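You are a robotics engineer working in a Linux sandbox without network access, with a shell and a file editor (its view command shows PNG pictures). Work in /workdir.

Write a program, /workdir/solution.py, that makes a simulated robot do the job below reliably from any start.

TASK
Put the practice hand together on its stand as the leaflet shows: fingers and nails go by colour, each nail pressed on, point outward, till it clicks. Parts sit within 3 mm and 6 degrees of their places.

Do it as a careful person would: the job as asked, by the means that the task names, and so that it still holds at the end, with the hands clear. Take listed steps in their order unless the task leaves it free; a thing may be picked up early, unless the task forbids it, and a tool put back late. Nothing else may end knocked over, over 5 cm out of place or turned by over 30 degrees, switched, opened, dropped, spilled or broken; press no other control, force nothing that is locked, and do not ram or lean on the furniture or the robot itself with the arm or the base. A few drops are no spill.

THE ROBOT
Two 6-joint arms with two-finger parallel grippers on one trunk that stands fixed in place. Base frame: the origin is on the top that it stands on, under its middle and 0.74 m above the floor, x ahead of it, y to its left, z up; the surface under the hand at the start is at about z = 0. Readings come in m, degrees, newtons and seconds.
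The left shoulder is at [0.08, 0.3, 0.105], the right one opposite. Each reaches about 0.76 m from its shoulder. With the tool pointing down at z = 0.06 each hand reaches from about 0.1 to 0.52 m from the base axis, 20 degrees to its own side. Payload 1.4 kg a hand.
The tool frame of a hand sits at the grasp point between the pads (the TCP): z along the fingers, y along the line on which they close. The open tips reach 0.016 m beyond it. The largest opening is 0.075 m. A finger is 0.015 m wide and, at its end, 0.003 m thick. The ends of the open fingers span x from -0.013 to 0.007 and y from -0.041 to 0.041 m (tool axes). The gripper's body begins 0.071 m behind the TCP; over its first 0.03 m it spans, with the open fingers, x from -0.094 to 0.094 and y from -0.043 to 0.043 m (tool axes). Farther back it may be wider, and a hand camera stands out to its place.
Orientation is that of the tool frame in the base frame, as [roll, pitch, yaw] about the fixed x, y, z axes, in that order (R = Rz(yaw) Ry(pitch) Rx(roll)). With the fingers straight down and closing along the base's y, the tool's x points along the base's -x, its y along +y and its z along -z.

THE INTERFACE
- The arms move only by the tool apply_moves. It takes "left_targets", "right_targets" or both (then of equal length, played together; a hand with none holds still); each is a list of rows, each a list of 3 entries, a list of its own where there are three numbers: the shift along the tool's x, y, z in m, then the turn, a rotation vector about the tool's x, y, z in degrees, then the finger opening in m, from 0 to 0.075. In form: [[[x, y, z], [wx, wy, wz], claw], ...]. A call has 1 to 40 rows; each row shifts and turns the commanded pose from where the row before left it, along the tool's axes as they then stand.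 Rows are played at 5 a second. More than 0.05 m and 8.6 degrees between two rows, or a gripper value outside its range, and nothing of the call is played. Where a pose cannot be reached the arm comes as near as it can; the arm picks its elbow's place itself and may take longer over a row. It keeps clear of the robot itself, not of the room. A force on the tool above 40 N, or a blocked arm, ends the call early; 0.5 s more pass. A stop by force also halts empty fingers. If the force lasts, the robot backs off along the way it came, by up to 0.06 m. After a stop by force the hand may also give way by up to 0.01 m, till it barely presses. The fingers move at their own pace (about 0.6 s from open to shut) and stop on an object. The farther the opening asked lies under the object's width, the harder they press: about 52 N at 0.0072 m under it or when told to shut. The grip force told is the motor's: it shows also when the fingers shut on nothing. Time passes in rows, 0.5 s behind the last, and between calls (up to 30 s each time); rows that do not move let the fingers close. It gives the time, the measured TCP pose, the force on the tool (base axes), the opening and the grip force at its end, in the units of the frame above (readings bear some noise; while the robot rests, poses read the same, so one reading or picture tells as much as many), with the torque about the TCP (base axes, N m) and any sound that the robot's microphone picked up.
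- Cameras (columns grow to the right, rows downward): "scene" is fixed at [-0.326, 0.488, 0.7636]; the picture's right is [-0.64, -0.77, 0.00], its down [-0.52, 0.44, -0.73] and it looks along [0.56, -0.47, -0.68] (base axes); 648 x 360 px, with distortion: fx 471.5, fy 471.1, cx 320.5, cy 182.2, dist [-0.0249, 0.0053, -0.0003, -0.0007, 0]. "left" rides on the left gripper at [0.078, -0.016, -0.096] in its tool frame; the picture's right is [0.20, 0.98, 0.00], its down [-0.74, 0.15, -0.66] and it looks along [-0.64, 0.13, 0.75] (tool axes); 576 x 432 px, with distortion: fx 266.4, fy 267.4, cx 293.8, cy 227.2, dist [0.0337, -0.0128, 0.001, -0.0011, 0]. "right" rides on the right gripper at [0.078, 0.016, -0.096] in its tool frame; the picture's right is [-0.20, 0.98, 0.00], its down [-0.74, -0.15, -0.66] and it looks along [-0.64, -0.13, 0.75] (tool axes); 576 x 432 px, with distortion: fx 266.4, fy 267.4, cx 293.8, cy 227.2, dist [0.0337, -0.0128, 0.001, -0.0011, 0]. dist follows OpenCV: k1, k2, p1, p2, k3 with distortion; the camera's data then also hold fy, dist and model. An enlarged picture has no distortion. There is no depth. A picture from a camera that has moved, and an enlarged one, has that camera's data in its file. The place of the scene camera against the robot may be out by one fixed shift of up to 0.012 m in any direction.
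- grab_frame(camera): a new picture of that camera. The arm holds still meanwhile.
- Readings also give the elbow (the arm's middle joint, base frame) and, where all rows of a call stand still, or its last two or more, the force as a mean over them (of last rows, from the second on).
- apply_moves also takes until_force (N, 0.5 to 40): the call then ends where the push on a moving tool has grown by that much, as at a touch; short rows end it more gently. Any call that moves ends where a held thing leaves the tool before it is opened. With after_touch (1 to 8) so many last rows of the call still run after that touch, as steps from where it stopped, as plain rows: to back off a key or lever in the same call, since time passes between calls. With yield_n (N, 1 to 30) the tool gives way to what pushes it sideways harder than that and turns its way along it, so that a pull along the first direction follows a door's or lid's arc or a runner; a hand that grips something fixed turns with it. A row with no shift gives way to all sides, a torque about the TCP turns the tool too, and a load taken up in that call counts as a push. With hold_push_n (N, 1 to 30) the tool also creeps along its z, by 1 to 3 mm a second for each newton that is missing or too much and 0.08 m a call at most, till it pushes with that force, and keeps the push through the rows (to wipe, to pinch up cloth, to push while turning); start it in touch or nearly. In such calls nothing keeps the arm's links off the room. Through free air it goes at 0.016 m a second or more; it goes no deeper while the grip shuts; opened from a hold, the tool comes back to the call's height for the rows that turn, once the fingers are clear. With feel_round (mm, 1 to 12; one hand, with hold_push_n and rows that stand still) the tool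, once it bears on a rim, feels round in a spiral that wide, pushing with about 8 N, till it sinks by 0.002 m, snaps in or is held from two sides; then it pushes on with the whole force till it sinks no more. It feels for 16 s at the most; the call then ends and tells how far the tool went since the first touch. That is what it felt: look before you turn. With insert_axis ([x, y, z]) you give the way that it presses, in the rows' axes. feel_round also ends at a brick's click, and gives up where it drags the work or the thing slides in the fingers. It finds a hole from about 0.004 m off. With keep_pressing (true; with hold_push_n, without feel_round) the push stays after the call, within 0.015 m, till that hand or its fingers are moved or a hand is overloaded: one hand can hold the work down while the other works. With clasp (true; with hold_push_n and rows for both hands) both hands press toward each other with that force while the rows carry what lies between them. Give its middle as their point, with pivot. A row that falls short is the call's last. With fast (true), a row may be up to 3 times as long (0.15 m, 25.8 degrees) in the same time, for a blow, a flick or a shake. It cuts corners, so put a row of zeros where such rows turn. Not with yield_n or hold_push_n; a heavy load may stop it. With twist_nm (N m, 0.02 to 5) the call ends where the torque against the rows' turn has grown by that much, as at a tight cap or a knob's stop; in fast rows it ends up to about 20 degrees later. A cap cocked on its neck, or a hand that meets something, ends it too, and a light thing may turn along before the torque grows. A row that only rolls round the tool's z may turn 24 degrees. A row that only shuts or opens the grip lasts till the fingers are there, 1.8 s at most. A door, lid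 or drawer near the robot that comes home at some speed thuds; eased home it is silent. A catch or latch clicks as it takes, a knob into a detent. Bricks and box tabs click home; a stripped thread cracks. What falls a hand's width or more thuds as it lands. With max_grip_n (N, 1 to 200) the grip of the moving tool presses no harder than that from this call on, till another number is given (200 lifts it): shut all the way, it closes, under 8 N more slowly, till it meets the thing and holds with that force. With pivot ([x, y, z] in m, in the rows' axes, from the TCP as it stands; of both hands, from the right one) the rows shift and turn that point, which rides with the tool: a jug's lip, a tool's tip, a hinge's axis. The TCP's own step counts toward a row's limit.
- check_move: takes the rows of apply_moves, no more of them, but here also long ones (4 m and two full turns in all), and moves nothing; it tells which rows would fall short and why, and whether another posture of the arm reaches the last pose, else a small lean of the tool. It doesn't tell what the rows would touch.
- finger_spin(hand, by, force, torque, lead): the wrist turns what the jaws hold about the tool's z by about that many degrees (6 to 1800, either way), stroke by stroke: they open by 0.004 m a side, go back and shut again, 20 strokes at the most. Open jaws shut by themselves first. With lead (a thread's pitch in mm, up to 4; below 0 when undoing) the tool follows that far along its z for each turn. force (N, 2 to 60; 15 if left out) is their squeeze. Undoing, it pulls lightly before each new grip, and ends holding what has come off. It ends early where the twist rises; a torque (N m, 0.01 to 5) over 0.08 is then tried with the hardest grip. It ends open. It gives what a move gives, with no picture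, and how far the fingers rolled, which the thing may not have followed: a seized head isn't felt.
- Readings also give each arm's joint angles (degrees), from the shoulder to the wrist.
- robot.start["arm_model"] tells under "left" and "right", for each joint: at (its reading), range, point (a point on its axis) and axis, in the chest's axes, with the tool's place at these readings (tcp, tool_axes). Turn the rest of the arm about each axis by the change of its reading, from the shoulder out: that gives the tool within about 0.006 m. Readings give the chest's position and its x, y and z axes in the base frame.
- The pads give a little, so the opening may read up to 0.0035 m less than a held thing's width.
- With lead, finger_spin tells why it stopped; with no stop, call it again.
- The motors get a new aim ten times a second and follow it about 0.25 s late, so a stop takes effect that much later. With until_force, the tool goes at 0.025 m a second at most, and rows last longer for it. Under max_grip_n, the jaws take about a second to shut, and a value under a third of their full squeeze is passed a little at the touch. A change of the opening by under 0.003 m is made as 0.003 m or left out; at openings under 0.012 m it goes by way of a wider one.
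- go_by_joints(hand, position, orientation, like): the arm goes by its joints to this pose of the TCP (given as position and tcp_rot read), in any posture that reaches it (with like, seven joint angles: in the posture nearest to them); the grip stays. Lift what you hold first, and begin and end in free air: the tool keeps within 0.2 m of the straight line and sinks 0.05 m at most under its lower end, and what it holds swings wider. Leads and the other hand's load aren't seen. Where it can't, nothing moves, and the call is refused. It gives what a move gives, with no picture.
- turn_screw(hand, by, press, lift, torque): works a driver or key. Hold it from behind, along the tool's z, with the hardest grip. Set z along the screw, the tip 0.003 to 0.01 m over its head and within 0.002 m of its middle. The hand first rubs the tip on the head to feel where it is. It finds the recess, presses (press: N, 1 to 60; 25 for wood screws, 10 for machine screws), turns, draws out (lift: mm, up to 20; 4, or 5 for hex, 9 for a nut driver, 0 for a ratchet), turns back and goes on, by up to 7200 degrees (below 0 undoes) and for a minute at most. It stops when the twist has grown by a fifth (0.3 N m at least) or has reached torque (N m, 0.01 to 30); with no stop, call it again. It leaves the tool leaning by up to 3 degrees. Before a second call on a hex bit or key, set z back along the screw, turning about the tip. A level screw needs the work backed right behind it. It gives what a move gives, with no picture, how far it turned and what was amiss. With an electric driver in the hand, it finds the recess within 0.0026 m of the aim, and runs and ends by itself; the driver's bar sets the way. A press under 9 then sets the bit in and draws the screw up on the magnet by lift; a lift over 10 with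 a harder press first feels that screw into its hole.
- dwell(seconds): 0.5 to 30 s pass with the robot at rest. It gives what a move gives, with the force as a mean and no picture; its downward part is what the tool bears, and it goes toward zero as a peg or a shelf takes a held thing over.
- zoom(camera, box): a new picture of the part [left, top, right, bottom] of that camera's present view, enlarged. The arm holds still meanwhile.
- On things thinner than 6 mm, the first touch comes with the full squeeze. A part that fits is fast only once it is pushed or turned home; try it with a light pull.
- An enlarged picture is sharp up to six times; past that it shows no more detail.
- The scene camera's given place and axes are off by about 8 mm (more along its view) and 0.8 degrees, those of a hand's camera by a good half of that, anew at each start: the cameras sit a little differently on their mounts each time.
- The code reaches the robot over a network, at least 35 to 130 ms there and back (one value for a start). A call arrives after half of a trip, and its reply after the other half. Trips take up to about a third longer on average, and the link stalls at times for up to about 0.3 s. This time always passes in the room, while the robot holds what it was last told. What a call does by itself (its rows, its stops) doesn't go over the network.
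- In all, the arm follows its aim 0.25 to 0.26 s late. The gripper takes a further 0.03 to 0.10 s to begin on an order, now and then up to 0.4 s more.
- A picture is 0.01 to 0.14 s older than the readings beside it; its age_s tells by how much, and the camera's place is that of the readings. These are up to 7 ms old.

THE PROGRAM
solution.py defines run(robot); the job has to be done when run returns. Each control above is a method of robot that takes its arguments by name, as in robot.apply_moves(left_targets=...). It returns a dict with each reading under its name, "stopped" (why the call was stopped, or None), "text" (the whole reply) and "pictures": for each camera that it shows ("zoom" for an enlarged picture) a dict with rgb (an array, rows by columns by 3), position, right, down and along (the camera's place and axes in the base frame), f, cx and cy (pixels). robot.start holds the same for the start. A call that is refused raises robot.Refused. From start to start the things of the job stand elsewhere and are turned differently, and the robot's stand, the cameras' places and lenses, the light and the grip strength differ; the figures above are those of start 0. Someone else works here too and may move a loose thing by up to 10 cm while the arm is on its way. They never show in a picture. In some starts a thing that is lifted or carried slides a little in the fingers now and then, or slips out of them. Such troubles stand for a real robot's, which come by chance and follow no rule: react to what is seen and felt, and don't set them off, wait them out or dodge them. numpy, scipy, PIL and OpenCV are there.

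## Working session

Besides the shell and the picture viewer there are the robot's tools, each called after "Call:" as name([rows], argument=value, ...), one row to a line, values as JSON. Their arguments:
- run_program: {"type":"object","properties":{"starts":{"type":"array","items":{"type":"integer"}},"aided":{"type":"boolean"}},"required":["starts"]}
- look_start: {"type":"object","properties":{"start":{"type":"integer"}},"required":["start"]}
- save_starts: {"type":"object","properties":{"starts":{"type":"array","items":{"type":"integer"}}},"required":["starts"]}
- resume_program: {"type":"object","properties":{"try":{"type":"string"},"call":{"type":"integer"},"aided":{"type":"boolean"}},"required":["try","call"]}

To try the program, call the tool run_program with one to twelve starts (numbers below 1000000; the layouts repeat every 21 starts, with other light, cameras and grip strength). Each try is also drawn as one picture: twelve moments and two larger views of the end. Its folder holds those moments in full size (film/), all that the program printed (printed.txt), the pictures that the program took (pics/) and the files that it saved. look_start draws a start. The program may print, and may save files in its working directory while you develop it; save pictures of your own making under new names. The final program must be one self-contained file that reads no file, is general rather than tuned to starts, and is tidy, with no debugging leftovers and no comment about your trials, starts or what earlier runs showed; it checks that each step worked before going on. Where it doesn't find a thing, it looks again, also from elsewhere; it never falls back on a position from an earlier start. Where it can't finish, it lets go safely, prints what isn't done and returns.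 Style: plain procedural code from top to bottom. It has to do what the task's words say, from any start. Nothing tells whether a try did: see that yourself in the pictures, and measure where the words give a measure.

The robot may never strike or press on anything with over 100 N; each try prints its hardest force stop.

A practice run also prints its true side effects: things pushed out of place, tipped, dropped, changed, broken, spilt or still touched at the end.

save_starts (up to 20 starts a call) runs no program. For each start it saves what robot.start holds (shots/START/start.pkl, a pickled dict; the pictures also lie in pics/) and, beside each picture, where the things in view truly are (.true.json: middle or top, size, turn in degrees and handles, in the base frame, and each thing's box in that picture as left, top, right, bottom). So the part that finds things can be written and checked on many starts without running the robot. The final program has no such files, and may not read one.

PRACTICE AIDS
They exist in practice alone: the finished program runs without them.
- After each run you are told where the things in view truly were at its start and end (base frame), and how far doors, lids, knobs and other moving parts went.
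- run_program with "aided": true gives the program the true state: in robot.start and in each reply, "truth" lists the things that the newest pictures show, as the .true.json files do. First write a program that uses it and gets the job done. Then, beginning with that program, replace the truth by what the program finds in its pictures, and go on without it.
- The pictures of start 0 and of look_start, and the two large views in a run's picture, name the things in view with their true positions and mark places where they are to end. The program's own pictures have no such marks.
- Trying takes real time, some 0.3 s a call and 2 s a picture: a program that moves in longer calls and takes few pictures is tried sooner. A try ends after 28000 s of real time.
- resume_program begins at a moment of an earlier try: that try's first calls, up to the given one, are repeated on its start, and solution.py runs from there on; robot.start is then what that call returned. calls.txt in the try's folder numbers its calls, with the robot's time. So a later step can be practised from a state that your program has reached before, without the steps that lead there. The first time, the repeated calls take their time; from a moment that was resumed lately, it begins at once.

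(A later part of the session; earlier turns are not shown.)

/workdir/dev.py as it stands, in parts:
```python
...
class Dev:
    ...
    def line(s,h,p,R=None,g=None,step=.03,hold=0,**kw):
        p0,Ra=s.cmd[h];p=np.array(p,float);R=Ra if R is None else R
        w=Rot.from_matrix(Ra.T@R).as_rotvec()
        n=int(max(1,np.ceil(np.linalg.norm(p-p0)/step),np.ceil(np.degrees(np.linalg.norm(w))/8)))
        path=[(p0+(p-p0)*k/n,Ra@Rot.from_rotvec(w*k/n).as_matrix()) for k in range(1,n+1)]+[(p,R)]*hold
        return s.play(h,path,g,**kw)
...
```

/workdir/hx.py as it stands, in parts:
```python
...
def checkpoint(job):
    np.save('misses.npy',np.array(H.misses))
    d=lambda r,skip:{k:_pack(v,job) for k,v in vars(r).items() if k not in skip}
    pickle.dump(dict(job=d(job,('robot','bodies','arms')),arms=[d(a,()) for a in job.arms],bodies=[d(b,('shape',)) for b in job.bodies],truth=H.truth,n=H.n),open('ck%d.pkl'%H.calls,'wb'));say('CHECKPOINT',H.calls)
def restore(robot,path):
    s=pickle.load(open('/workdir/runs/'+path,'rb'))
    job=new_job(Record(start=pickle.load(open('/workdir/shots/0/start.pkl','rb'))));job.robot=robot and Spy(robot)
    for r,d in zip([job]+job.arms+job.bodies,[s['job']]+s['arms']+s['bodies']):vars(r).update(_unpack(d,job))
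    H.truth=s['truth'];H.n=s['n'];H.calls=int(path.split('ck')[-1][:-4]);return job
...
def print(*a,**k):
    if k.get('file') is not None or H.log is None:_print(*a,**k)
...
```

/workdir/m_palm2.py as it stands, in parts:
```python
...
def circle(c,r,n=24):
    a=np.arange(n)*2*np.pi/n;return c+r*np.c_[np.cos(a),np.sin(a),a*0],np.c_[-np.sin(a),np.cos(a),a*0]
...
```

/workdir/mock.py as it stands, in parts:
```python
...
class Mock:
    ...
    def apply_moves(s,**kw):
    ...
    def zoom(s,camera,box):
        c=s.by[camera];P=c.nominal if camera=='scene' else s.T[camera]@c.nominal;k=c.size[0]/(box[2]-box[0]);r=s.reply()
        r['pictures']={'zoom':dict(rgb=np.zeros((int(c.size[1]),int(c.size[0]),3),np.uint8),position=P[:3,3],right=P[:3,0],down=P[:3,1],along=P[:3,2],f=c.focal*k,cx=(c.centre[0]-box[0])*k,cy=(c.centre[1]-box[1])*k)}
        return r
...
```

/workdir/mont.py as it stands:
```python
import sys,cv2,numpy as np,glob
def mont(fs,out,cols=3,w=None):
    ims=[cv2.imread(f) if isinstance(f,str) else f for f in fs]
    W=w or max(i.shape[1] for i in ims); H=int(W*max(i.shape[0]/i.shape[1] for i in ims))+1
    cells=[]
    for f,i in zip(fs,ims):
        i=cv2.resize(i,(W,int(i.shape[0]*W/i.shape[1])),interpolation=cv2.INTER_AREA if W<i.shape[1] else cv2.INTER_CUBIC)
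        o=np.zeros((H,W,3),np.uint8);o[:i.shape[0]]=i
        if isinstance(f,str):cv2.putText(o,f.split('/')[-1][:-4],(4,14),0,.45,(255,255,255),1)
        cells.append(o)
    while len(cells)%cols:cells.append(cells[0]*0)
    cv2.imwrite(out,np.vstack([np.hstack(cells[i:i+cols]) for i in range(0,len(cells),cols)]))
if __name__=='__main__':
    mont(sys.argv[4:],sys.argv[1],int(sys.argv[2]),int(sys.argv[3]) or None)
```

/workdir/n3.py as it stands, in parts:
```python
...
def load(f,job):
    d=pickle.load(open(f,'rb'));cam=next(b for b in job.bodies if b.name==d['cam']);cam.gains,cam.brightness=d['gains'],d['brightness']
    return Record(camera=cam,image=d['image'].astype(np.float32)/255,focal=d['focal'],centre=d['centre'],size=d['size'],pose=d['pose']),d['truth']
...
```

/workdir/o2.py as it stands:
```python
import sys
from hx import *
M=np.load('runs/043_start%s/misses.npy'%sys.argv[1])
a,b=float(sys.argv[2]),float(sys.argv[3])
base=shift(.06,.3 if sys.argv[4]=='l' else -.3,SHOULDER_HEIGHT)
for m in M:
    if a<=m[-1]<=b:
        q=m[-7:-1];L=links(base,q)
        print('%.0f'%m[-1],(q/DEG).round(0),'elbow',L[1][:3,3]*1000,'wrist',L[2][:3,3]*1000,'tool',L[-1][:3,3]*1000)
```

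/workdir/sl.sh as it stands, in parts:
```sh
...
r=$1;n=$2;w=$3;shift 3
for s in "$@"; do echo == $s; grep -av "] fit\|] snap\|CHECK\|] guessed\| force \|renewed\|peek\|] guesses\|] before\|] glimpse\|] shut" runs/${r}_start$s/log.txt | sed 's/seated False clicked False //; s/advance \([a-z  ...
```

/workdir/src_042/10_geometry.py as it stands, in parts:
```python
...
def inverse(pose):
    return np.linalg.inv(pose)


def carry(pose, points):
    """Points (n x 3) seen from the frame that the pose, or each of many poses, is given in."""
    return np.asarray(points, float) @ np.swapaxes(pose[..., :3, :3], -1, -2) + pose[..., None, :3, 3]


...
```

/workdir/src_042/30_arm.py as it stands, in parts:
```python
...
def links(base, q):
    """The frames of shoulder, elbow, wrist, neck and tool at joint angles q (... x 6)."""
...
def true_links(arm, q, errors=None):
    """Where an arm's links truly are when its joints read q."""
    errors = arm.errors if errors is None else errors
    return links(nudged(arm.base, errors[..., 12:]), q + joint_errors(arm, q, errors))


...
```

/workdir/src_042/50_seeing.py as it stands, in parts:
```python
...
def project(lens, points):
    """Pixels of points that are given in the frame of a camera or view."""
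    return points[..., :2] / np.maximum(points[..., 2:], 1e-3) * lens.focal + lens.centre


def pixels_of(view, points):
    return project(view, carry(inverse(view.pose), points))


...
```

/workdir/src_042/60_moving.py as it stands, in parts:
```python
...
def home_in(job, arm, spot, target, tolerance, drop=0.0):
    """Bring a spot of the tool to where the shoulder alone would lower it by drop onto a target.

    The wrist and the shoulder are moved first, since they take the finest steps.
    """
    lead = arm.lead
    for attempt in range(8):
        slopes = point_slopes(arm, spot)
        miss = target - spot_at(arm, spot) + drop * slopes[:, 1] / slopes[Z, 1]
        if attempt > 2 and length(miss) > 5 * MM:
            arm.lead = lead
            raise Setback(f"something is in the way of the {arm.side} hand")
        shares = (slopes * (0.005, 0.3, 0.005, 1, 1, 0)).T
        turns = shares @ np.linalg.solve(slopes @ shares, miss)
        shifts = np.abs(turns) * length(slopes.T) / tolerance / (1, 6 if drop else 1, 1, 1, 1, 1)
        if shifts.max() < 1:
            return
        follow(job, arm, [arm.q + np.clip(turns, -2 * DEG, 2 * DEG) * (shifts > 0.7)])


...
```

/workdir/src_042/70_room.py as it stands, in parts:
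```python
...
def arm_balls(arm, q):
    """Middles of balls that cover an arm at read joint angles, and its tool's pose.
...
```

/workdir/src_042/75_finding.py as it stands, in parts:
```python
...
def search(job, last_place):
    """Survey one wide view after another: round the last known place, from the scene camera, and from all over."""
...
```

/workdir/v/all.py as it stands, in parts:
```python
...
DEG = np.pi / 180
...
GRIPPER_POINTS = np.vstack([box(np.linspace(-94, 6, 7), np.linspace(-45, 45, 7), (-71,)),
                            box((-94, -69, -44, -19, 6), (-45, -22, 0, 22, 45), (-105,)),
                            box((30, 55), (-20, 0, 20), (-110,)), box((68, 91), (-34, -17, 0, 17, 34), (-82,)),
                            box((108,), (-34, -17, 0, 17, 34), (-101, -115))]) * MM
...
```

View /workdir/v/a.png

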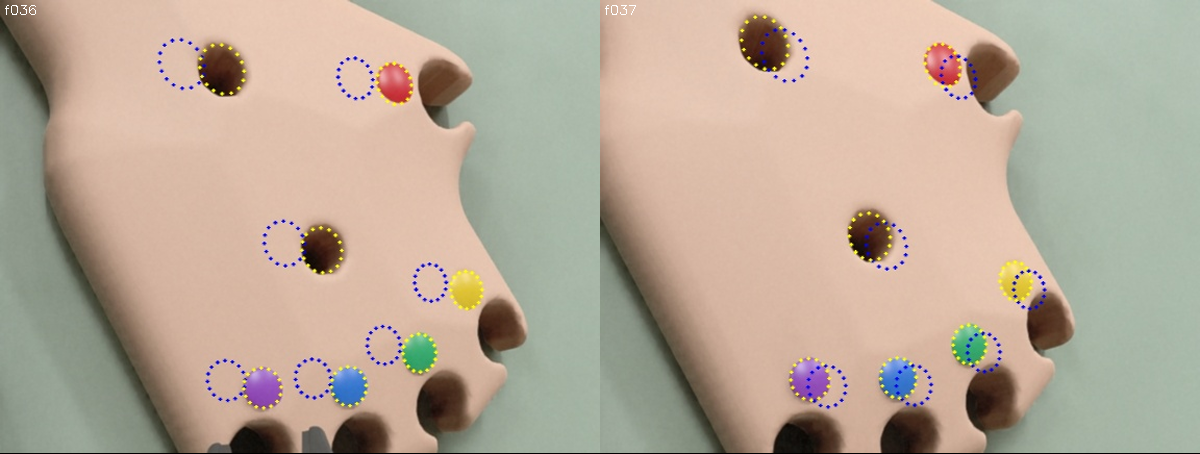

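```bash
cd /workdir && cat > o5.py <<'E'
import sys,re
from hx import *
for s in sys.argv[2:]:
    d='runs/%s_start%s/'%(sys.argv[1],s)
    M=np.load(d+'misses.npy');last=''
    for l in open(d+'log.txt',errors='ignore'):
        if re.search(r'\] (pick|pinch|deliver|advance|set in|pressed|before)',l):last=l
        if 'in the way' in l:
            t=float(l[1:l.index(']')]);m=M[M[:,-1]<=t+.6][-4:]
            print(s,t,re.sub(' +',' ',last)[:60].strip(),(m[-1,-7:-1]/DEG).round(0))
            for r in m[1:]:print('     want',((r[-19:-13]-r[-25:-19])/DEG).round(1),'got',((r[-7:-1]-r[-25:-19])/DEG).round(1))
E
python3 o5.py 043 463 465 466 468 472 | sed 's/  */ /g; s/\[ /[/g; s/ \]/]/g' | head -64
```

```text
463 206.0 [186] pick right [0. -47.6 18.6 -90. 0. -171.] cost 0.6 [23. 32. 87. 70. -3. 29.]
 want [0. 2. 0. -0.5 0. 0.] got [-0. 1. -1.2 1.2 -0. 0.]
 want [0. 2. 0. -0.5 0. 0.] got [0. 0.9 -1.1 1.1 0.1 -0.1]
 want [0. 2. 0. -0.5 0. 0.] got [-0. 0.7 -0.8 0.7 -0. 0.]
463 563.0 [548] deliver [-1.5 36.3 18.5 89.8 -7.3 153.7] seat 0.7 res [31. 53. 43. 61. -17. -52.]
 want [0. 0.3 0. -0.2 0. 0.] got [-0. 0.3 -0. -0.6 -0. 0.]
 want [0. 0. 0. 0.4 0. 0.] got [-0. 0. -0.1 0.6 0. -0.]
 want [0. 0. 0. -0.1 0. 0.] got [0. -0. -1.3 0.7 0. 0.]
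463 771.0 [754] deliver [-1.9 27.3 19.7 89.9 -8. 153.4] seat 0.7 rest [29. 58. 33. 62. -10. -36.]
 want [0. 0.8 0. 0.5 0. 0.] got [-0. 0.6 0.4 0.1 -0. 0.]
 want [0. 0.1 0. 0.1 0. 0.] got [-0. 0.2 -0.2 0.2 0. 0.]
 want [0. 0. 0. 0.1 0. 0.] got [0.1 0.3 -2.4 1.5 -0. -0.1]
463 791.0 [772] deliver [-1.9 27. 20. 89.9 -7.9 153.5] seat 0.7 rest [29. 58. 33. 62. -10. -36.]
 want [0. 0. 0. -0.2 0.3 0.] got [-0. 0.1 -1.6 0.2 0.2 -0.]
 want [0. 0.7 0. 0.6 0.2 0.] got [-0.1 0.8 0. 0.7 0.4 0.1]
 want [0. -0.2 0. -0.2 -0.3 0.] got [0.1 -0.1 -1.3 0. -0.2 0.1]
463 919.0 [899] pick left [6.6 27.6 20.8 -90. -24. -162.] cost 4.0 [-70. 22. 115. 40. -38. 35.]
 want [0. 1.6 0. 0. 0. 0.] got [0.1 0.2 -0.3 0.4 -0.1 0.]
 want [0. 1.6 0. 0. 0. 0.] got [-0.1 0.1 -0. -0. -0.1 0.1]
 want [0. 1.5 0. 0. 0.3 0.] got [-0.2 0. 0.1 -0.1 -0.1 0.]
463 985.0 [973] deliver [-1.8 27.8 19.8 89.9 -7.6 153.4] seat 0.7 res [29. 57. 35. 61. -11. -35.]
 want [0. 0.5 0. 0.2 0.1 0.] got [0.1 0.5 -0.3 0.4 0.6 0.2]
 want [0. 0.2 0. -0.1 -0.3 0.] got [0. -0.1 0.7 -0.4 -0.5 -0.]
 want [0. 0. 0. -0.2 0.1 0.] got [-0. 0.1 -1.5 0.7 0. 0.]
463 996.0 [987] deliver [-1.8 27.7 20. 89.8 -7.5 153.6] seat 0.7 rest [29. 57. 38. 59. -10. -36.]
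 want [0. -0.2 0. -0.2 -0.3 0.] got [-0.1 -0.1 0. -0.2 -0.4 -0.2]
 want [0. -0.2 0. -0. 0.1 0.] got [0.1 -0.7 1. -1. 0.5 0.1]
 want [0. 0. 0. 0.2 -0.3 0.] got [-0.1 -0.1 1.2 0. -0.4 -0.]
463 1034.0 [1023] deliver [-2. 28. 19.7 89.8 -8.1 153.4] seat 0.7 rest [29. 55. 40. 57. -10. -36.]
 want [0. 0.2 0. -0.2 -0.1 0.] got [0.1 -0.3 1. -1.3 -0.3 0.1]
 want [0. 0. 0. 0.4 0. 0.] got [-0. 0. 0.1 0.5 0.1 0.1]
 want [0. -0.1 0. -0.1 0. 0.] got [0.1 -0.6 -0.2 -0.1 -0.2 0.]
463 1055.0 [1036] deliver [-2.1 27.9 19.8 89.8 -8.5 153.5] seat 0.7 re [29. 55. 41. 57. -9. -36.]
 want [0. 0. 0. -0.5 0.1 0.] got [0. 0. 0.1 -0.5 0. 0.1]
 want [0. 0. 0. -0.1 0.2 0.] got [0. 0.1 -0.5 -0. 0.4 -0.1]
 want [0. 0.1 0. 0.3 -0.1 0.] got [0. 0. 1.2 0. -0.3 0.]
465 594.0 [580] pick right [6.5 35.2 20.6 -90. -24. -153.] cost 3.1 [31. 16. 127. 73. 11. 26.]
 want [0. 0.8 0. -0.5 0. 0.] got [-0. 0.1 -0.1 0.1 0. 0.]
 want [0. 0.8 0. -0.6 0. 0.] got [-0. 0.4 -0.4 0.5 -0.1 -0.1]
 want [0. 1.2 0. -0.7 0. 0.] got [0. 0.5 -0.4 0.6 0. -0.]
465 604.0 [595] pick right [6.5 35.2 20.6 -90. -24. -153.] cost 3.1 [31. 17. 126. 73. 11. 26.]
 want [0. 0.8 0. -0.5 0. 0.] got [0.2 0.3 -0.4 0.5 -0. -0.]
 want [0. 1.2 0. -0.6 0. 0.] got [-0.1 0.5 -0.4 0.6 -0. -0.]
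 want [0. 1.5 0. -0.8 0. 0.] got [-0.1 0.7 -0.6 0.7 -0. 0.]
466 317.0 [301] set in 0 0 [2. 1.1 15.4 -1.1 -0.4 0.] TRUE off [2.6 [-38. 51. 47. 67. -4. -13.]
 want [0. 0. 0. 0.1 0. 0.] got [-0. -0.2 0.8 -0.3 -0.1 -0.]
 want [0. -0.1 0. -0.1 0. 0.] got [0.1 0.1 -0.3 0.4 0.3 0.]
 want [0. 0. 0. -0.2 -0.2 0.] got [-0. -0.1 1.3 -1.1 -0.5 -0.1]
466 394.0 [380] set in 0 0 [2.4 -1.3 14.8 -0.3 -1.9 -0.6] TRUE off [[32. 55. 41. 77. -4. 50.]
 want [0. 0. 0. 0.5 0. 0.] got [0. 0. -0. 1.1 0.2 0.1]
 want [0. 0. 0. -0.5 -0.1 0.] got [0. 0. -0.9 -0.3 -0.2 -0.]
 want [0. 0.4 0. 0.4 0. 0.] got [-0. 1.3 0.2 0.2 -0. -0.1]
466 555.0 [539] deliver [-4.3 43.5 21.3 -90. 14.7 -178.9] seat 0.6 re [-34. 53. 46. 73. -11. 51.]
 want [0. 0.3 0. 0.3 -0.2 0.] got [0.1 0.1 0.3 -0.3 -0. 0.1]
 want [0. 0. 0. 0.3 -0.2 0.] got [-0. 0.1 -0.3 0.3 -0.4 -0.]
 want [0. 0.1 0. 0.2 0.2 0.] got [0. 0.3 0.9 -0.2 0.1 -0.]
466 810.0 [791] deliver [-1.9 27.8 20.5 90.4 -6.4 143.6] seat 1.7 res [37. 53. 50. 36. -5. -32.]
 want [0. -0.3 0. 0.1 0.1 0.] got [-0. 0. -0.1 0.4 0.3 0.2]
 want [0. -0.2 0. -0.2 -0.1 0.] got [0.1 -0.9 1.3 -1.2 -0.3 -0.]
 want [0. 0. 0. -0.1 0.1 0.] got [0.1 0.1 1.3 -0.7 0.4 0.]
466 1970.0 [1963] before [1.7 0.1 5.4 0.1 -1.3 -0.1] TRUE off [-0.8 0. [-22. 61. 31. 71. -10. -84.]
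 want [0. 0. 0. 0.4 0. 0.] got [-0. 0.4 -1. 0.9 -0.1 -0.1]
 want [0. 0.2 0. 0.2 0.1 0.] got [-0.1 0.8 -2.1 1.2 0.2 -0.2]
 want [0. -0. 0. -0. 0. 0.] got [0.1 0.6 -1.5 0.6 -0.2 0.]
```

```bash
cd /workdir && grep -av "guessed\|renewed\|glimpse\|survey\|] fit" runs/043_start471/log.txt | awk -F'[][]' '$2>=352 && $2<412' | sed 's/  */ /g' | cut -c1-230 | uniq | head -22; echo; grep -av "guessed\|renewed\|glimpse\|survey\|] fit\| force " runs/043_start464/log.txt | awk -F'[][]' '$2>=1130 && $2<1400' | sed 's/  */ /g; s/seated False clicked False//' | cut -c1-200 | uniq | head -36
```

```text
[352] review yellow finger [0.4 0.8 3. 1.1 2. 0.1] TRUE off [ 0.7 -0.1 -0.5 -0.2] tilt 0
[352] advance yellow finger [ 0.5 -0.1 0. 0.3 0.4 -0.1] seated True clicked False T [317. 211. 20.] yaw 62 tilt 0
[352] DONE yellow finger TRUE off [ 0.7 -0.1 -0.5 -0.2] tilt 0
[352] CHECKPOINT 242
[357] examine green finger True 0.58 lead 0.29 [-55.2 84.3 0.8 -40.1 0.1 1.5] T [-26. 116. 8.] yaw -40 tilt 0
[357] advance green finger [-386.5 197.9 -14. -0.1 -0.3 -84.5] seated False clicked False T [-26. 116. 8.] yaw -40 tilt 0
[357] pick left [ -2.2 41.8 19.6 -90. 8. -171. ] cost 0.7
[357] SETBACK the left arm finds no free way
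[366] advance green finger [-386.5 197.9 -14. -0.1 -0.3 -84.5] seated False clicked False T [-26. 116. 8.] yaw -40 tilt 0
[366] pick left [ -2.2 41.8 19.6 -90. 8. -171. ] cost 0.7
[366] SETBACK the left arm finds no free way
[366] advance green finger [-386.5 197.9 -14. -0.1 -0.3 -84.5] seated False clicked False T [-26. 116. 8.] yaw -40 tilt 0
[366] pick left [ -2.2 41.8 19.6 -90. 8. -171. ] cost 0.7
[366] SETBACK the left arm finds no free way
[366] advance green finger [-386.5 197.9 -14. -0.1 -0.3 -84.5] seated False clicked False T [-26. 116. 8.] yaw -40 tilt 0
[366] pick left [ -2.2 41.8 19.6 -90. 8. -171. ] cost 0.7
[366] SETBACK the left arm finds no free way
[366] advance green finger [-386.5 197.9 -14. -0.1 -0.3 -84.5] seated False clicked False T [-26. 116. 8.] yaw -40 tilt 0
[366] pick left [ -2.2 43.3 19. -90. 8. 180. ] cost 0.7
[366] SETBACK the left arm finds no free way
[366] advance green finger [-386.5 197.9 -14. -0.1 -0.3 -84.5] seated False clicked False T [-26. 116. 8.] yaw -40 tilt 0
[366] pick left [ -2.2 43.3 19. -90. 8. 180. ] cost 0.7

[1133] shut 13.799999999999999 T [243. 232. 6.] yaw -79 tilt 24
[1134] deliver [ -1.8 -1.5 15.3 90.2 -8.1 179.9] seat 0.1 rest 1.8 [229. 269. -24. 0.]
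[1134] peek blue nail 0.66 best 0 0.66
[1154] before [ 0.2 -0. 5.4 0.3 0.6 0.1] TRUE off [ 0.5 -1.2 6.8 -0. ] tilt 0
[1162] pressed 0 0 False [-0.1 -1. -0.7 0.5 0.2 0.1] TRUE off [ 0.2 -0.2 2.8 -0. ] tilt 0
[1168] TEXT heard: snap
[1170] harder True [-0.9 -2.4 -0.1 0.4 -0.7 -0. ] TRUE off [-0.1 -0.5 1.8 -0. ] tilt 1
[1173] review blue nail [-0.4 -1.7 -0.1 0.4 -1.4 -0.5] TRUE off [ 0.5 -1.2 1.8 -0. ] tilt 2
[1173] advance blue nail [-0.1 -0.6 -0.7 0.1 -0.9 -0.4] seated True clicked True T [535. 64. 23.] yaw -16 tilt 2
[1173] DONE blue nail TRUE off [ 0.5 -1.2 1.8 -0. ] tilt 2
[1173] CHECKPOINT 854
[1186] examine purple nail True 2.24 lead 0.33 [ 234.5 -12.7 4.3 -154.3 -24.7 -0.5] T [236. -15. 6.] yaw -154 tilt 24
[1186] advance purple nail [-249. -224.7 -12.9 -16.1 25.2 -114.4]  T [236. -15. 6.] yaw -154 tilt 24
[1186] pick left [ -4.7 -4.4 15.3 90. -16. 162. ] cost 3.8
[1197] shut 4.2 T [236. -11. 9.] yaw -171 tilt 81
[1197] SETBACK the jaws missed the purple nail
[1206] examine purple nail True 2.54 lead 0.65 [ 224.4 -15.9 4.4 -147.1 -1.1 -171.3] T [225. -17. 6.] yaw 32 tilt 170
[1206] advance purple nail [-252.5 -236.8 -3.2 -144. -99.1 -8.5]  T [225. -17. 6.] yaw 32 tilt 170
[1206] pick right [ 0. -4.6 -16.5 90. 0. -0. ] cost 0.0
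[1230] shut 2.1 T [225. -18. 6.] yaw 32 tilt 172
[1253] shut 14.1 T [456. 6. 114.] yaw -1 tilt 108
[1257] DESYNC right [-9.9 27.1 -3.7 1. 0.1 4.4] at [ 18. 15.4 106. 12.2 -65.1 -56.2]
[1258] SETBACK the right arm was held up
[1258] advance purple nail [ -74.7 -85.1 102.7 -102.6 -44.9 13.2]  T [439. -17. 129.] yaw -6 tilt 110
[1258] deliver [ 0.2 -8.9 13.8 -90.5 -1.3 -145.3] seat inf rest 4.6 [331. 43. -24. -0.]
[1278] review purple nail [-201.1 -130.5 -14.6 -23. 2.1 -10.3] TRUE off [-198. -130.2 -15.2 -10.8] tilt 24
[1278] advance purple nail [-200.9 -130.2 -13.5 -23.3 1.9 -10.3]  T [331. 44. 6.] yaw -48 tilt 24
[1278] pick left [ -4.5 -2.9 15.1 90. -16. 171. ] cost 3.3
[1294] shut 4.6 T [331. 43. 10.] yaw -38 tilt 77
[1294] SETBACK the jaws missed the purple nail
[1304] examine purple nail True 2.56 lead 0.54 [339.4 36.9 5.7 -44.7 -0.4 177.2] T [340. 36. 6.] yaw 136 tilt 170
[1304] advance purple nail [-188.5 -128.8 -3.3 12. 177.5 -0.1]  T [340. 36. 6.] yaw 136 tilt 170
[1304] pick left [ 0. -3.1 -17.4 90. 0. -9. ] cost 0.0
[1320] shut 2.1 T [340. 37. 6.] yaw 137 tilt 179
[1340] shut 14.1 T [390. -49. 106.] yaw 159 tilt 119
[1344] DESYNC left [-13.7 -25.8 4.5 -4.1 -0.6 -4. ] at [-24.1 30.2 78.3 61.1 72.7 88.9]
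```

```bash
cd /workdir && grep -av "guessed\|glimpse\|survey\|] fit\|advance" runs/043_start471/log.txt | awk -F'[][]' '$2>366 && $2<414' | sed 's/  */ /g' | cut -c1-260 | uniq | head -10; grep -a "TEXT" runs/043_start46[46]/log.txt runs/043_start471/log.txt | grep -av "stops so\|heard" | sed 's/.*start//; s/log.txt//' | cut -c1-220 | awk '!s[substr($0,20,40)]++' | head; awk '$2>1250 && $2<1259' runs/043_start464/calls.txt; grep -av "guessed\|renewed\|glimpse\|survey\|] fit\| force \|stops so" runs/043_start463/log.txt | awk -F'[][]' '$2>=1462 && $2<1730' | sed 's/  */ /g; s/seated False clicked False//' | cut -c1-140 | uniq | head -40
```

```text
[406] TEXT left hand out of reach, approached as far as the arm can: row 17 (row 17: the arm would meet the robot's body; short by 0.004 m and 4.0 degrees)
[407] renewed left [-0.11, -0.16, -0.24, 0.1, 0.01, -0.01]
[407] SETBACK the left arm stopped short
[407] pick left [ -2.2 43.3 19. -90. 8. 180. ] cost 0.7
[409] TEXT left hand out of reach, approached as far as the arm can: row 1 (row 1: the arm would meet the robot's body; short by 0.005 m and 2.0 degrees)
[410] renewed left [-0.07, -0.13, -0.29, 0.1, -0.1, -0.07]
[410] SETBACK the left arm stopped short
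[410] pick left [ -4.3 43.3 19.7 -90. 16. 180. ] cost 0.7
[411] TEXT left hand out of reach, approached as far as the arm can: row 1 (row 1: the arm would meet the robot's body; short by 0.004 m and 1.0 degrees)
[412] renewed left [0.06, -0.18, -0.18, 0.08, 0.03, 0.16]
464/:[721] TEXT left hand out of reach, approached as far as the arm can: row 16 (row 16: the arm would meet the robot's body; short by 0.011 m and 2.0 degrees)
471/:[654] TEXT right hand out of reach, approached as far as the arm can: row 29 (row 29: the arm would meet the robot's body; short by 0.01 m and 2.0 degrees)
471/:[1012] TEXT left hand out of reach, approached as far as the arm can: row 10 (row 10: the arm would meet the robot's body; short by 0.004 m and 1.0 degrees)
897 1250.5 s apply_moves
898 1251.2 s apply_moves
899 1253.2 s apply_moves
900 1254.2 s apply_moves
901 1257.0 s apply_moves
902 1257.8 s go_by_joints
[1462] review green nail [-1.8 0. 2.5 2.7 -3.2 -1.1] TRUE off [-0.1 -0.9 1.8 -1. ] tilt 4
[1462] advance green nail [-0.8 -0.2 2.2 1.8 -1.9 -1.2] seated True clicked True T [481. 30. 23.] yaw 14 tilt 4
[1462] DONE green nail TRUE off [-0.1 -0.9 1.8 -1. ] tilt 4
[1462] CHECKPOINT 1137
[1477] examine blue nail True 3.16 lead 0.52 [ 277.3 -235.9 4.1 4.5 -23.6 -0.6] T [ 277. -236. 6.] yaw 4 tilt 24
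[1477] advance blue nail [-238.5 -278.8 -13.4 -23.8 -1.8 6.4]  T [ 277. -236. 6.] yaw 4 tilt 24
[1477] pick right [ -0. -2.9 15.4 90. 0. 171. ] cost 2.2
[1490] shut 14.5 T [ 276. -236. 6.] yaw 3 tilt 24
[1491] deliver [ -0.6 -2.5 15.1 89.7 -1.9 171.6] seat inf rest 2.7 [ 291. -129. -24. 0.]
[1502] review blue nail [-236.2 -171.4 -14.3 -22.8 8.3 -35.2] TRUE off [-227.8 -175.9 -15.2 -33.5] tilt 24
[1502] advance blue nail [-236.4 -171.5 -13.6 -23. 8.2 -35.3]  T [ 289. -132. 6.] yaw -38 tilt 24
[1502] pick left [ -2.2 0.1 15.8 90. -8. -171. ] cost 1.0
[1521] shut 14.5 T [ 288. -131. 6.] yaw -39 tilt 24
[1522] deliver [ -2.1 0.3 15.9 90.1 -7.6 -170.6] seat 0.3 rest 2.4 [ 255. -195. -24. 0.]
[1533] review blue nail [-266.3 -236.8 -16.7 -18.4 8.6 -47.9] TRUE off [-257.2 -243.1 -15.2 -46.3] tilt 24
[1533] advance blue nail [-266.4 -237. -13.8 -20. 9.2 -47.7]  T [ 255. -197. 6.] yaw -51 tilt 24
[1533] pick left [ -2.2 0.1 15.8 90. -8. -171. ] cost 1.0
[1545] shut 14.5 T [ 255. -196. 6.] yaw -51 tilt 24
[1546] deliver [ -2.3 -0. 16.1 89.9 -8.2 -172.1] seat 0.3 rest 2.3 [ 269. -199. -24. 0.]
[1547] STOPPED stopped in row 1 (left hand): the held thing left the tool; the commanded pose is now the measured one
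[1547] SETBACK the blue nail slipped out of the jaws
[1558] examine blue nail False 3.62 lead 0.08 [ 253.9 -184.7 5.4 -52.6 -1.3 -15.4] T [ 254. -186. 5.] yaw -52 tilt 42
[1569] examine blue nail True 3.21 lead 0.44 [ 254.2 -185.1 5.1 -51.6 0.2 -41. ] T [ 254. -186. 5.] yaw -52 tilt 42
[1569] advance blue nail [-264.5 -227.7 -14.7 -17.7 -38.9 -47.3]  T [ 254. -186. 5.] yaw -52 tilt 42
[1569] pinch right merit 2.0 opening 42 [ 7.7 -0. 8.4 -0.1 -0. -137.5] [[0.5 0. 2.1]]
[1598] down [-0.3 0.4 -0. -0.2 0.4 0.2] T [ 254. -186. 5.] yaw -52 tilt 42
[1600] shut 27.2 T [ 255. -186. 6.] yaw -54 tilt 43
[1602] lifted T [ 255. -185. 28.] yaw -54 tilt 43 27.2
[1602] deliver [ 7.7 0.4 9.7 -0.1 1. -139.5] seat inf rest 5.1 [ 245. -115. 0. 0.]
[1615] review blue nail [-276.7 -154.6 -15. -3. 3.3 -17.8] TRUE off [-270.9 -160.9 -15.2 -17. ] tilt 0
[1615] advance blue nail [-276.6 -154.6 -15.3 -2.2 2.4 -17.8]  T [ 247. -114. 6.] yaw -21 tilt 0
[1615] pick right [ 0. 0.1 15.1 90. 0. -171. ] cost 2.2
[1629] shut 14.5 T [ 247. -114. 6.] yaw -21 tilt 1
[1630] deliver [ -0.3 1.2 14.5 89.1 -1.4 -168.5] seat inf rest 2.5 [ 179. -217. -24. 0.]
[1655] examine blue nail True 2.65 lead 0.44 [ 177. -226.2 4.1 -43.8 0.5 44.4] T [ 176. -227. 5.] yaw -44 tilt 42
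[1655] advance blue nail [-345. -268. -14.7 14.7 41.1 -38.9]  T [ 176. -227. 5.] yaw -44 tilt 42
[1655] pinch right merit 1.6 opening 38 [ -1.8 0.1 11.5 0.5 -0.3 173.6] [[-1.9 0. 2. ]]
[1673] STOPPED stopped in row 8 (right hand): the arm was blocked; the commanded pose is now the measured one
[1673] TEXT the right forearm leant on something, up to 22 N
[1673] SETBACK the right arm stopped short
```

```bash
cd /workdir && sed -i 's/runs\/043_start%s/runs\/%s/' o2.py && python3 o2.py 043_start463 1650 1712 r; grep -a "\] fit" runs/043_start463/log.txt | awk -F'[][]' '$2>=1519 && $2<1548' | cut -c1-100; grep -a "STOPPED\|TEXT\|pinch" runs/043_start463/log.txt | awk -F'[][]' '$2>=1655 && $2<1715' | cut -c1-130; ls runs/043_start463/pics | tail -3
```

```text
1655 [  36.   -0.  116.   81.  -17. -111.] elbow [  75.8 -288.5  369. ] wrist [ 275.5 -143.9  315.6] tool [ 225.1 -169.9   76.5]
1675 [ -0.  -2. 122.  82. -20.  32.] elbow [  69.7 -300.1  368.8] wrist [ 311.7 -302.   297.8] tool [ 195.2 -221.8  105.6]
1684 [ -4.  -2. 125.  83. -19.  34.] elbow [  72.2 -300.9  368.9] wrist [ 309.9 -318.7  286.4] tool [ 185.2 -230.6  102.7]
1692 [ -7.   4. 131.  75. -20.  33.] elbow [ 100.2 -305.   368.2] wrist [ 312.6 -331.1  234.6] tool [ 178.3 -234.7   62.4]
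1694 [ -7.   6. 135.  67. -20.  34.] elbow [ 108.1 -305.7  367.5] wrist [ 306.1 -329.2  213. ] tool [ 178.2 -232.9   36.2]
1695 [ -7.  10. 138.  61. -20.  34.] elbow [ 124.1 -307.3  365.2] wrist [ 305.9 -328.1  191.7] tool [ 178.2 -231.8   14.8]
1696 [ -6.  10. 137.  62. -20.  34.] elbow [ 126.3 -307.5  364.8] wrist [ 307.4 -328.1  190.5] tool [ 178.3 -231.9   14.6]
1697 [ -7.  11. 137.  62. -20.  34.] elbow [ 129.3 -308.1  364.3] wrist [ 309.3 -329.2  188.8] tool [ 178.6 -232.2   14.5]
1698 [ -7.  11. 137.  62. -20.  34.] elbow [ 130.  -308.   364.1] wrist [ 309.7 -328.6  188.4] tool [ 178.4 -231.9   14.4]
1699 [ -6.  12. 136.  62. -20.  34.] elbow [ 135.1 -308.5  363.1] wrist [ 313.4 -328.8  185.9] tool [ 178.7 -232.    14.5]
1700 [ -7.  13. 136.  63. -21.  34.] elbow [ 137.1 -309.3  362.6] wrist [ 314.  -330.5  184. ] tool [ 178.6 -231.9   14.4]
1700 [ -7.  13. 136.  63. -21.  34.] elbow [ 137.5 -309.3  362.5] wrist [ 314.2 -330.4  183.8] tool [ 178.5 -232.1   14.3]
1701 [ -7.  13. 136.  63. -21.  34.] elbow [ 139.4 -309.6  362.1] wrist [ 315.4 -331.   182.7] tool [ 178.6 -232.4   14.2]
1702 [ -7.  13. 136.  63. -21.  34.] elbow [ 140.6 -309.9  361.8] wrist [ 316.3 -331.6  182.1] tool [ 178.6 -232.5   14.6]
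1706 [ -7.  10. 135.  67. -21.  34.] elbow [ 124.9 -307.4  365.1] wrist [ 313.4 -328.9  198.8] tool [ 174.8 -231.4   31. ]
[1522] fit 252 left blue nail m0.56 n22 s1.0 [-0.1  0.5  0.8  0.4 -1.7 -0.8]
[1522] fit 253 left blue nail m0.63 n26 s0.8 [-0.1  0.3  2.3 -1.4  0.  -1.3]
[1524] fit 254 left blue nail m0.61 n25 s0.6 [-0.   0.3  0.7 -1.4 -1.2 -0.6]
[1524] fit 255 left blue nail m0.66 n25 s0.5 [-0.1  0.3  0.8 -1.5 -0.6 -0.3]
[1533] fit 256 left blue nail m0.94 n68 s0.9 [ 0.6  0.5 -4.4  2.7 -3.2  0.2]
[1536] fit 257 left blue nail m0.94 n68 s1.0 [-0.2 -0.1  0.2 -1.4 -0.1  0. ]
[1537] fit 258 left blue nail m0.94 n68 s1.0 [-0.1  0.1  0.2  0.1  1.1 -0.1]
[1546] fit 259 left blue nail m0.53 n17 s2.4 [ 1.1  1.3 -0.3 -8.4 -0.5  3.7]
[1546] fit 260 left blue nail m0.24 n8 s4.9 [ -0.2   4.6  10.  -14.1   9.4  -5.2]
[1655] pinch right merit 1.6 opening 38 [ -1.8   0.1  11.5   0.5  -0.3 173.6] [[-1.9  0.   2. ]]
[1673] STOPPED stopped in row 8 (right hand): the arm was blocked; the commanded pose is now the measured one
[1673] TEXT the right forearm leant on something, up to 22 N
[1673] TEXT stops so far: 1
[1675] TEXT stops so far: 1
[1675] pinch right merit 1.6 opening 39 [ -1.8   0.   11.6   0.2  -0.1 171.8] [[-1.6  0.   2. ]]
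[1681] TEXT stops so far: 1
[1683] STOPPED stopped in row 4 (right hand): the arm was blocked; the commanded pose is now the measured one
[1683] TEXT the right forearm leant on something, up to 10 N
[1683] TEXT stops so far: 2
[1684] TEXT stops so far: 2
[1684] pinch right merit 1.6 opening 35 [ -1.7  -0.1  11.6   0.    0.4 173.9] [[-1.8  0.   2. ]]
[1690] TEXT stops so far: 2
[1692] TEXT stops so far: 2
[1694] TEXT stops so far: 2
[1695] TEXT stops so far: 2
[1696] TEXT stops so far: 2
[1697] TEXT stops so far: 2
[1698] TEXT stops so far: 2
[1699] TEXT stops so far: 2
[1700] TEXT stops so far: 2
[1700] TEXT stops so far: 2
[1701] TEXT stops so far: 2
[1702] TEXT stops so far: 2
[1704] TEXT stops so far: 2
[1706] TEXT stops so far: 2
[1709] STOPPED stopped in row 9 (right hand): the held thing left the tool; the commanded pose is now the measured one
[1709] TEXT stops so far: 2
[1710] TEXT stops so far: 2
988_zoom.png
998_zoom.json
998_zoom.png
```

```bash
cd /workdir && awk '$2>1681 && $2<1685' runs/043_start463/calls.txt; awk '$2>1089 && $2<1093' runs/043_start465/calls.txt; cat > solution.py <<'E'
import sys; sys.path.insert(0,'/workdir')
import numpy as np,cv2
def shot(robot,cam,name,box=None):
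    r=robot.zoom(camera=cam,box=box) if box else robot.grab_frame(camera=cam)
    p=r['pictures'];cv2.imwrite(name+'.png',(p.get('zoom') or p[cam])['rgb'][:,:,::-1])
def run(robot):
    s=robot.start
    print({k:s[k] for k in s if 'angles' in k or 'opening' in k or k=='t'})
    if 1250<s['t']<1256:
        shot(robot,'left','a');shot(robot,'right','b');shot(robot,'scene','c',[160,40,484,220])
        z=[[0,0,0],[0,0,0],.01084]
        r=robot.apply_moves(right_targets=[z,z],max_grip_n=200);print(r['text'][:900])
        shot(robot,'left','d');shot(robot,'right','e')
        r=robot.apply_moves(right_targets=[[[0,0,-.006],[0,0,0],.01084]]*3);print(r['text'][:900])
        shot(robot,'left','f')
    else:
        shot(robot,'scene','a');shot(robot,'left','b')
E
```

```text
1266 1682.6 s apply_moves
1267 1684.0 s apply_moves
757 1089.5 s apply_moves
758 1089.6 s zoom
759 1089.7 s zoom
760 1091.8 s apply_moves
```

Call:
resume_program(try="043_start464", call=899)

```text
start 464: the program ran to its end; ended at 1256 s after 8 calls; force stops 0; side effects: ph nail4 is still touched; picture: runs/044_start464/film.png
truly, at the start (base frame, m): hand stand middle [0.494, -0.021, 0.015], turned -3.0 degrees; practice palm middle [0.744, -0.133, 0.011], turned 49.0 degrees; red ball thumb middle [0.187, 0.056, 0.008], turned -98.0 degrees; yellow ball finger middle [0.297, 0.069, 0.008], turned 108.0 degrees; green ball finger middle [0.135, 0.162, 0.008], turned 3.0 degrees; blue ball finger middle [0.415, 0.202, 0.008], turned 62.0 degrees; purple ball finger middle [0.211, 0.197, 0.008], turned 159.0 degrees; red almond nail middle [0.29, 0.0, 0.006], turned -93.0 degrees; green almond nail middle [0.346, -0.074, 0.02], turned -4.0 degrees; blue almond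 nail middle [0.287, -0.08, 0.011], turned -167.0 degrees; purple almond nail middle [0.236, -0.015, 0.006], turned -154.0 degrees; leaflet middle [0.446, -0.352, 0.133], turned -178.0 degrees; tip holder middle [0.254, -0.072, 0.01], turned -4.0 degrees
truly, at the end (base frame, m): hand stand middle [0.494, -0.021, 0.015], turned -3.0 degrees; practice palm middle [0.493, -0.065, 0.023], turned -2.0 degrees; red ball thumb middle [0.433, -0.041, 0.02], turned 58.0 degrees; yellow ball finger middle [0.46, 0.028, 0.02], turned 18.0 degrees; green ball finger middle [0.494, 0.039, 0.02], turned -1.0 degrees; blue ball finger middle [0.525, 0.031, 0.02], turned -16.0 degrees; purple ball finger middle [0.551, 0.007, 0.02], turned -37.0 degrees; red almond nail middle [0.412, -0.028, 0.023], turned 58.0 degrees; yellow almond nail middle [0.45, 0.061, 0.023], turned 19.0 degrees; green almond nail middle [0.495, 0.078, 0.022], turned 0.0 degrees; blue almond nail middle [0.535, 0.064, 0.023], turned -16.0 degrees; purple almond nail middle [0.452, 0.0, 0.115], turned -2.0 degrees; tip holder middle [0.255, -0.072, 0.01], turned -4.0 degrees; leaflet middle [0.446, -0.352, 0.133], turned -178.0 degrees
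{'t': 1253.2, 'left_opening': 0.0141, 'left_joint angles': [18.8, 18.7, 0.0, 115.1, -17.9, 25.3, -39.9], 'right_opening': 0.0021, 'right_joint angles': [22.1, 18.2, 0.0, 107.9, -2.1, 32.2, -45.6]}
t: 1254.7
left_position: [0.4523, 0.0199, 0.124]
left_tcp_rot: [124.2, 70.6, 36.9]
left_wrist_force: [0.5, -1.1, 0.6]
left_mean force: [1.31, -0.15, 0.04]
left_wrist_torque: [0.02, 0.06, -0.01]
left_opening: 0.0142
left_finger_force: 55.0
left_joint angles: [18.9, 18.7, 0.0, 115.1, -17.9, 25.3, -39.9]
left_elbow: [0.159, 0.2661, 0.355]
right_position: [0.4538, -0.0062, 0.1286]
right_tcp_rot: [-138.6, 66.6, -51.6]
right_wrist_force: [0.1, 0.3, 0.1]
right_mean force: [-0.79, -0.08, 0.17]
right_wrist_torque: [-0.04, 0.01, -0.06]
right_opening: 0.008
right_finger_force: 0.0
right_joint angles: [22.1, 18.2, 0.0, 107.9, -2.1, 32.2, -45.7]
right_elbow: [0.155, -0.2609, 0.3561]
right joints allow a turn about the tool's z of: [170.0, -70.0]
chest position: [-0.0001, 0.0001, 0.1049]
chest axes: [[1.0, 0.0, 0.0], [0.0, 1.0, 0.0], [0.0, 0.0, 1.0]]
t: 1256.0
left_position: [0.4492, 0.0153, 0.1248]
left_tcp_rot: [123.4, 70.2, 35.4]
left_wrist_force: [-1.5, -2.2, 0.9]
left_wrist_torque: [0.02, 0.04, 0.05]
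left_opening: 0.0142
left_finger_force: 54.2
left_joint angles: [19.5, 18.6, 0.0, 115.1, -17.8, 25.3, -40.4]
left_elbow: [0.1579, 0.2649, 0.355]
right_position: [0.4503, -0.0139, 0.1296]
right_tcp_rot: [-137.8, 67.1, -49.2]
right_wrist_force: [0.8, 3.6, -0.3]
right_wrist_torque: [0.03, -0.04, -0.09]
right_opening: 0.0082
right_finger_force: 0.2
right_joint angles: [20.8, 17.8, 0.0, 108.0, 0.1, 29.5, -48.1]
right_elbow: [0.154, -0.264, 0.3561]
right joints allow a turn about the tool's z of: [170.0, -70.0]
chest position: [-0.0001, 0.0001, 0.1049]
chest axes: [[1.0, 0.0, 0.0], [0.0, 1.0, 0.0], [0.0, 0.0, 1.0]]
```

Call:
resume_program(try="043_start463", call=1266)

```text
start 463: the program ran to its end; ended at 1683 s after 2 calls; force stops 0; side effects: ph leaflet is still touched; picture: runs/045_start463/film.png
truly, at the start (base frame, m): hand stand middle [0.508, -0.066, 0.015], turned 9.0 degrees; practice palm middle [0.712, 0.081, 0.011], turned -6.0 degrees; red ball thumb middle [0.04, 0.122, 0.008], turned -101.0 degrees; yellow ball finger middle [0.3, 0.124, 0.008], turned 8.0 degrees; green ball finger middle [0.092, -0.014, 0.008], turned -22.0 degrees; blue ball finger middle [0.352, 0.148, 0.008], turned 15.0 degrees; purple ball finger middle [0.226, 0.085, 0.008], turned 3.0 degrees; red almond nail middle [0.336, 0.011, 0.006], turned -155.0 degrees; yellow almond nail middle [0.176, 0.032, 0.006], turned 51.0 degrees; green almond nail middle [0.377, 0.07, 0.006], turned 52.0 degrees; blue almond nail middle [0.277, -0.236, 0.006], turned 4.0 degrees; purple almond nail middle [0.203, -0.147, 0.006], turned 79.0 degrees; leaflet middle [0.58, -0.344, 0.133], turned 175.0 degrees; tip holder middle [0.245, -0.047, 0.01], turned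 0.0 degrees
truly, at the end (base frame, m): hand stand middle [0.508, -0.066, 0.015], turned 9.0 degrees; practice palm middle [0.516, -0.108, 0.023], turned 11.0 degrees; red ball thumb middle [0.452, -0.098, 0.02], turned 70.0 degrees; yellow ball finger middle [0.464, -0.024, 0.02], turned 29.0 degrees; green ball finger middle [0.491, -0.007, 0.02], turned 15.0 degrees; blue ball finger middle [0.526, -0.008, 0.02], turned -4.0 degrees; purple ball finger middle [0.557, -0.026, 0.02], turned -24.0 degrees; red almond nail middle [0.429, -0.09, 0.023], turned 70.0 degrees; yellow almond nail middle [0.448, 0.006, 0.022], turned 28.0 degrees; green almond nail middle [0.481, 0.03, 0.023], turned 14.0 degrees; blue almond nail middle [0.176, -0.227, 0.005], turned -44.0 degrees; purple almond nail middle [0.203, -0.147, 0.006], turned 79.0 degrees; tip holder middle [0.25, -0.05, 0.01], turned -1.0 degrees; leaflet middle [0.583, -0.353, 0.133], turned 178.0 degrees
{'t': 1682.6, 'left_opening': 0.008, 'left_joint angles': [-24.9, -10.9, 0.0, 48.5, 79.6, 90.5, 0.2], 'right_opening': 0.0376, 'right_joint angles': [-4.3, 1.2, 0.0, 129.3, 75.9, 70.5, 33.7]}
```

```bash
cd /workdir && python3 mont.py v/a.png 3 480 runs/044_start464/{a,b,c,d,f}.png runs/045_start463/a.png
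```

```text
(no output)
```

View /workdir/v/a.png

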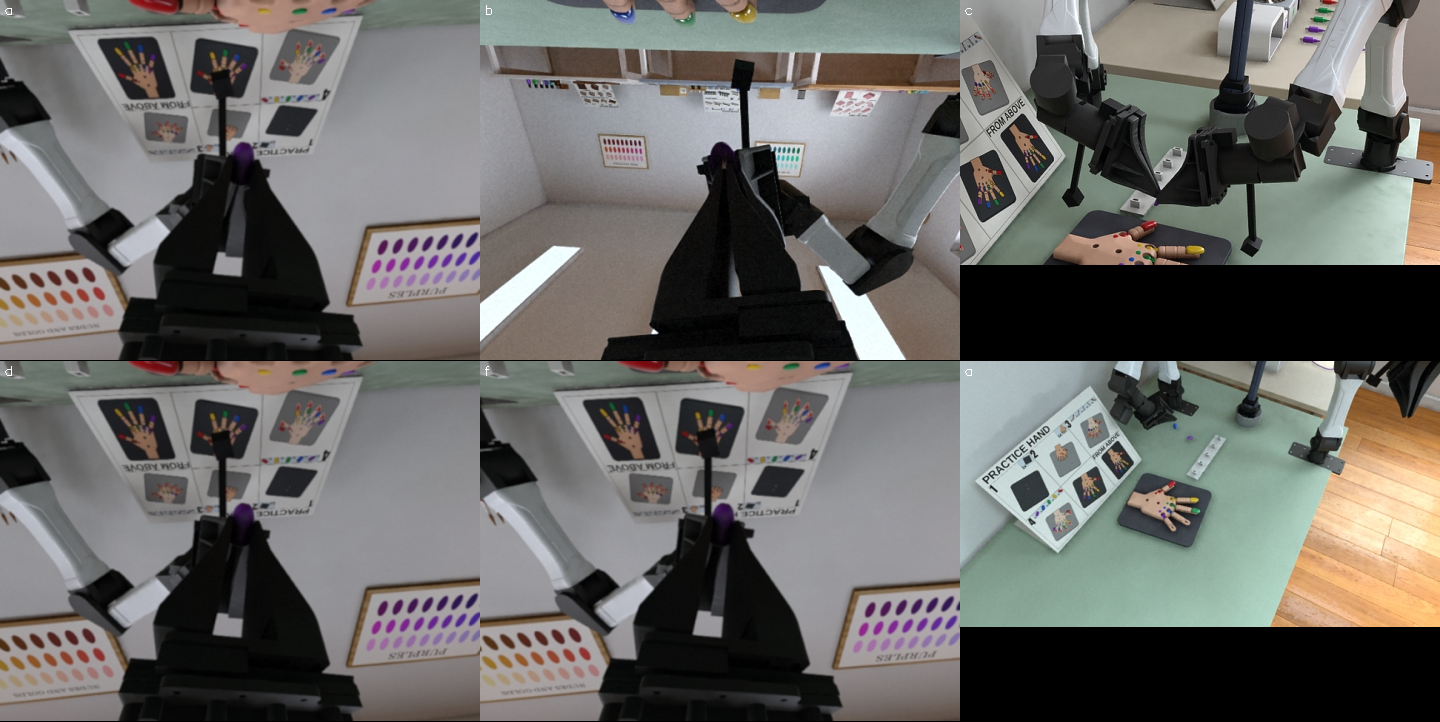

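```bash
cd /workdir && ls runs/044_start464/pics | head -20; cat > o6.py <<'E'
from hx import *
import json,glob
job=restore(None,'043_start464/ck854.pkl')
js=[f for f in sorted(glob.glob('runs/044_start464/pics/*zoom.json'))]
p=json.load(open(js[0]));im=cv2.resize(cv2.imread('runs/044_start464/c.png'),None,fx=2,fy=2,interpolation=cv2.INTER_CUBIC)
im=(255*(im/255.)**.6).astype(np.uint8)
v=Record(pose=job.scene.pose,focal=p['f']*2,centre=np.array([p['cx'],p['cy']])*2+.5)
for arm,a in zip(job.arms,([18.8,18.7,0,115.1,-17.9,25.3,-39.9],[22.1,18.2,0,107.9,-2.1,32.2,-45.6])):
    q=np.array([a[0],a[1],a[3],a[4],a[5]-90,a[6]])*DEG
    for sgn in (1,-1):
        qq=q*(1,1,1,1,sgn,1);print(arm.side,sgn,links(arm.base,qq)[-1][:3,3])
    balls,tool=arm_balls(arm,q)
    for b in balls[7:15]:
        c=carry(inverse(v.pose),[b])[0];u=project(v,c)
        cv2.circle(im,tuple(int(x) for x in u),int(.05*v.focal/c[2]),(0,255,255),1)
    L=true_links(arm,q)
    for k,col in zip(range(3),((0,0,255),(0,255,0),(255,0,0))):
        u=pixels_of(v,carry(L[3],[(0,0,0),np.eye(3)[k]*.05]));cv2.line(im,*[tuple(int(x) for x in w) for w in u],col,2)
    for u in pixels_of(v,carry(tool,GRIPPER_POINTS)):cv2.circle(im,tuple(int(x) for x in u),2,(255,0,255),-1)
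cv2.imwrite('v/a.png',im)
E
python3 o6.py
```

```text
957_left.json
957_left.png
958_right.json
958_right.png
959_zoom.json
959_zoom.png
961_left.json
961_left.png
962_right.json
962_right.png
964_left.json
964_left.png
left 1 [0.5 0.6 0.1]
left -1 [0.5 0.3 0.1]
right 1 [ 0.5 -0.   0.1]
right -1 [ 0.5 -0.3  0.2]
```

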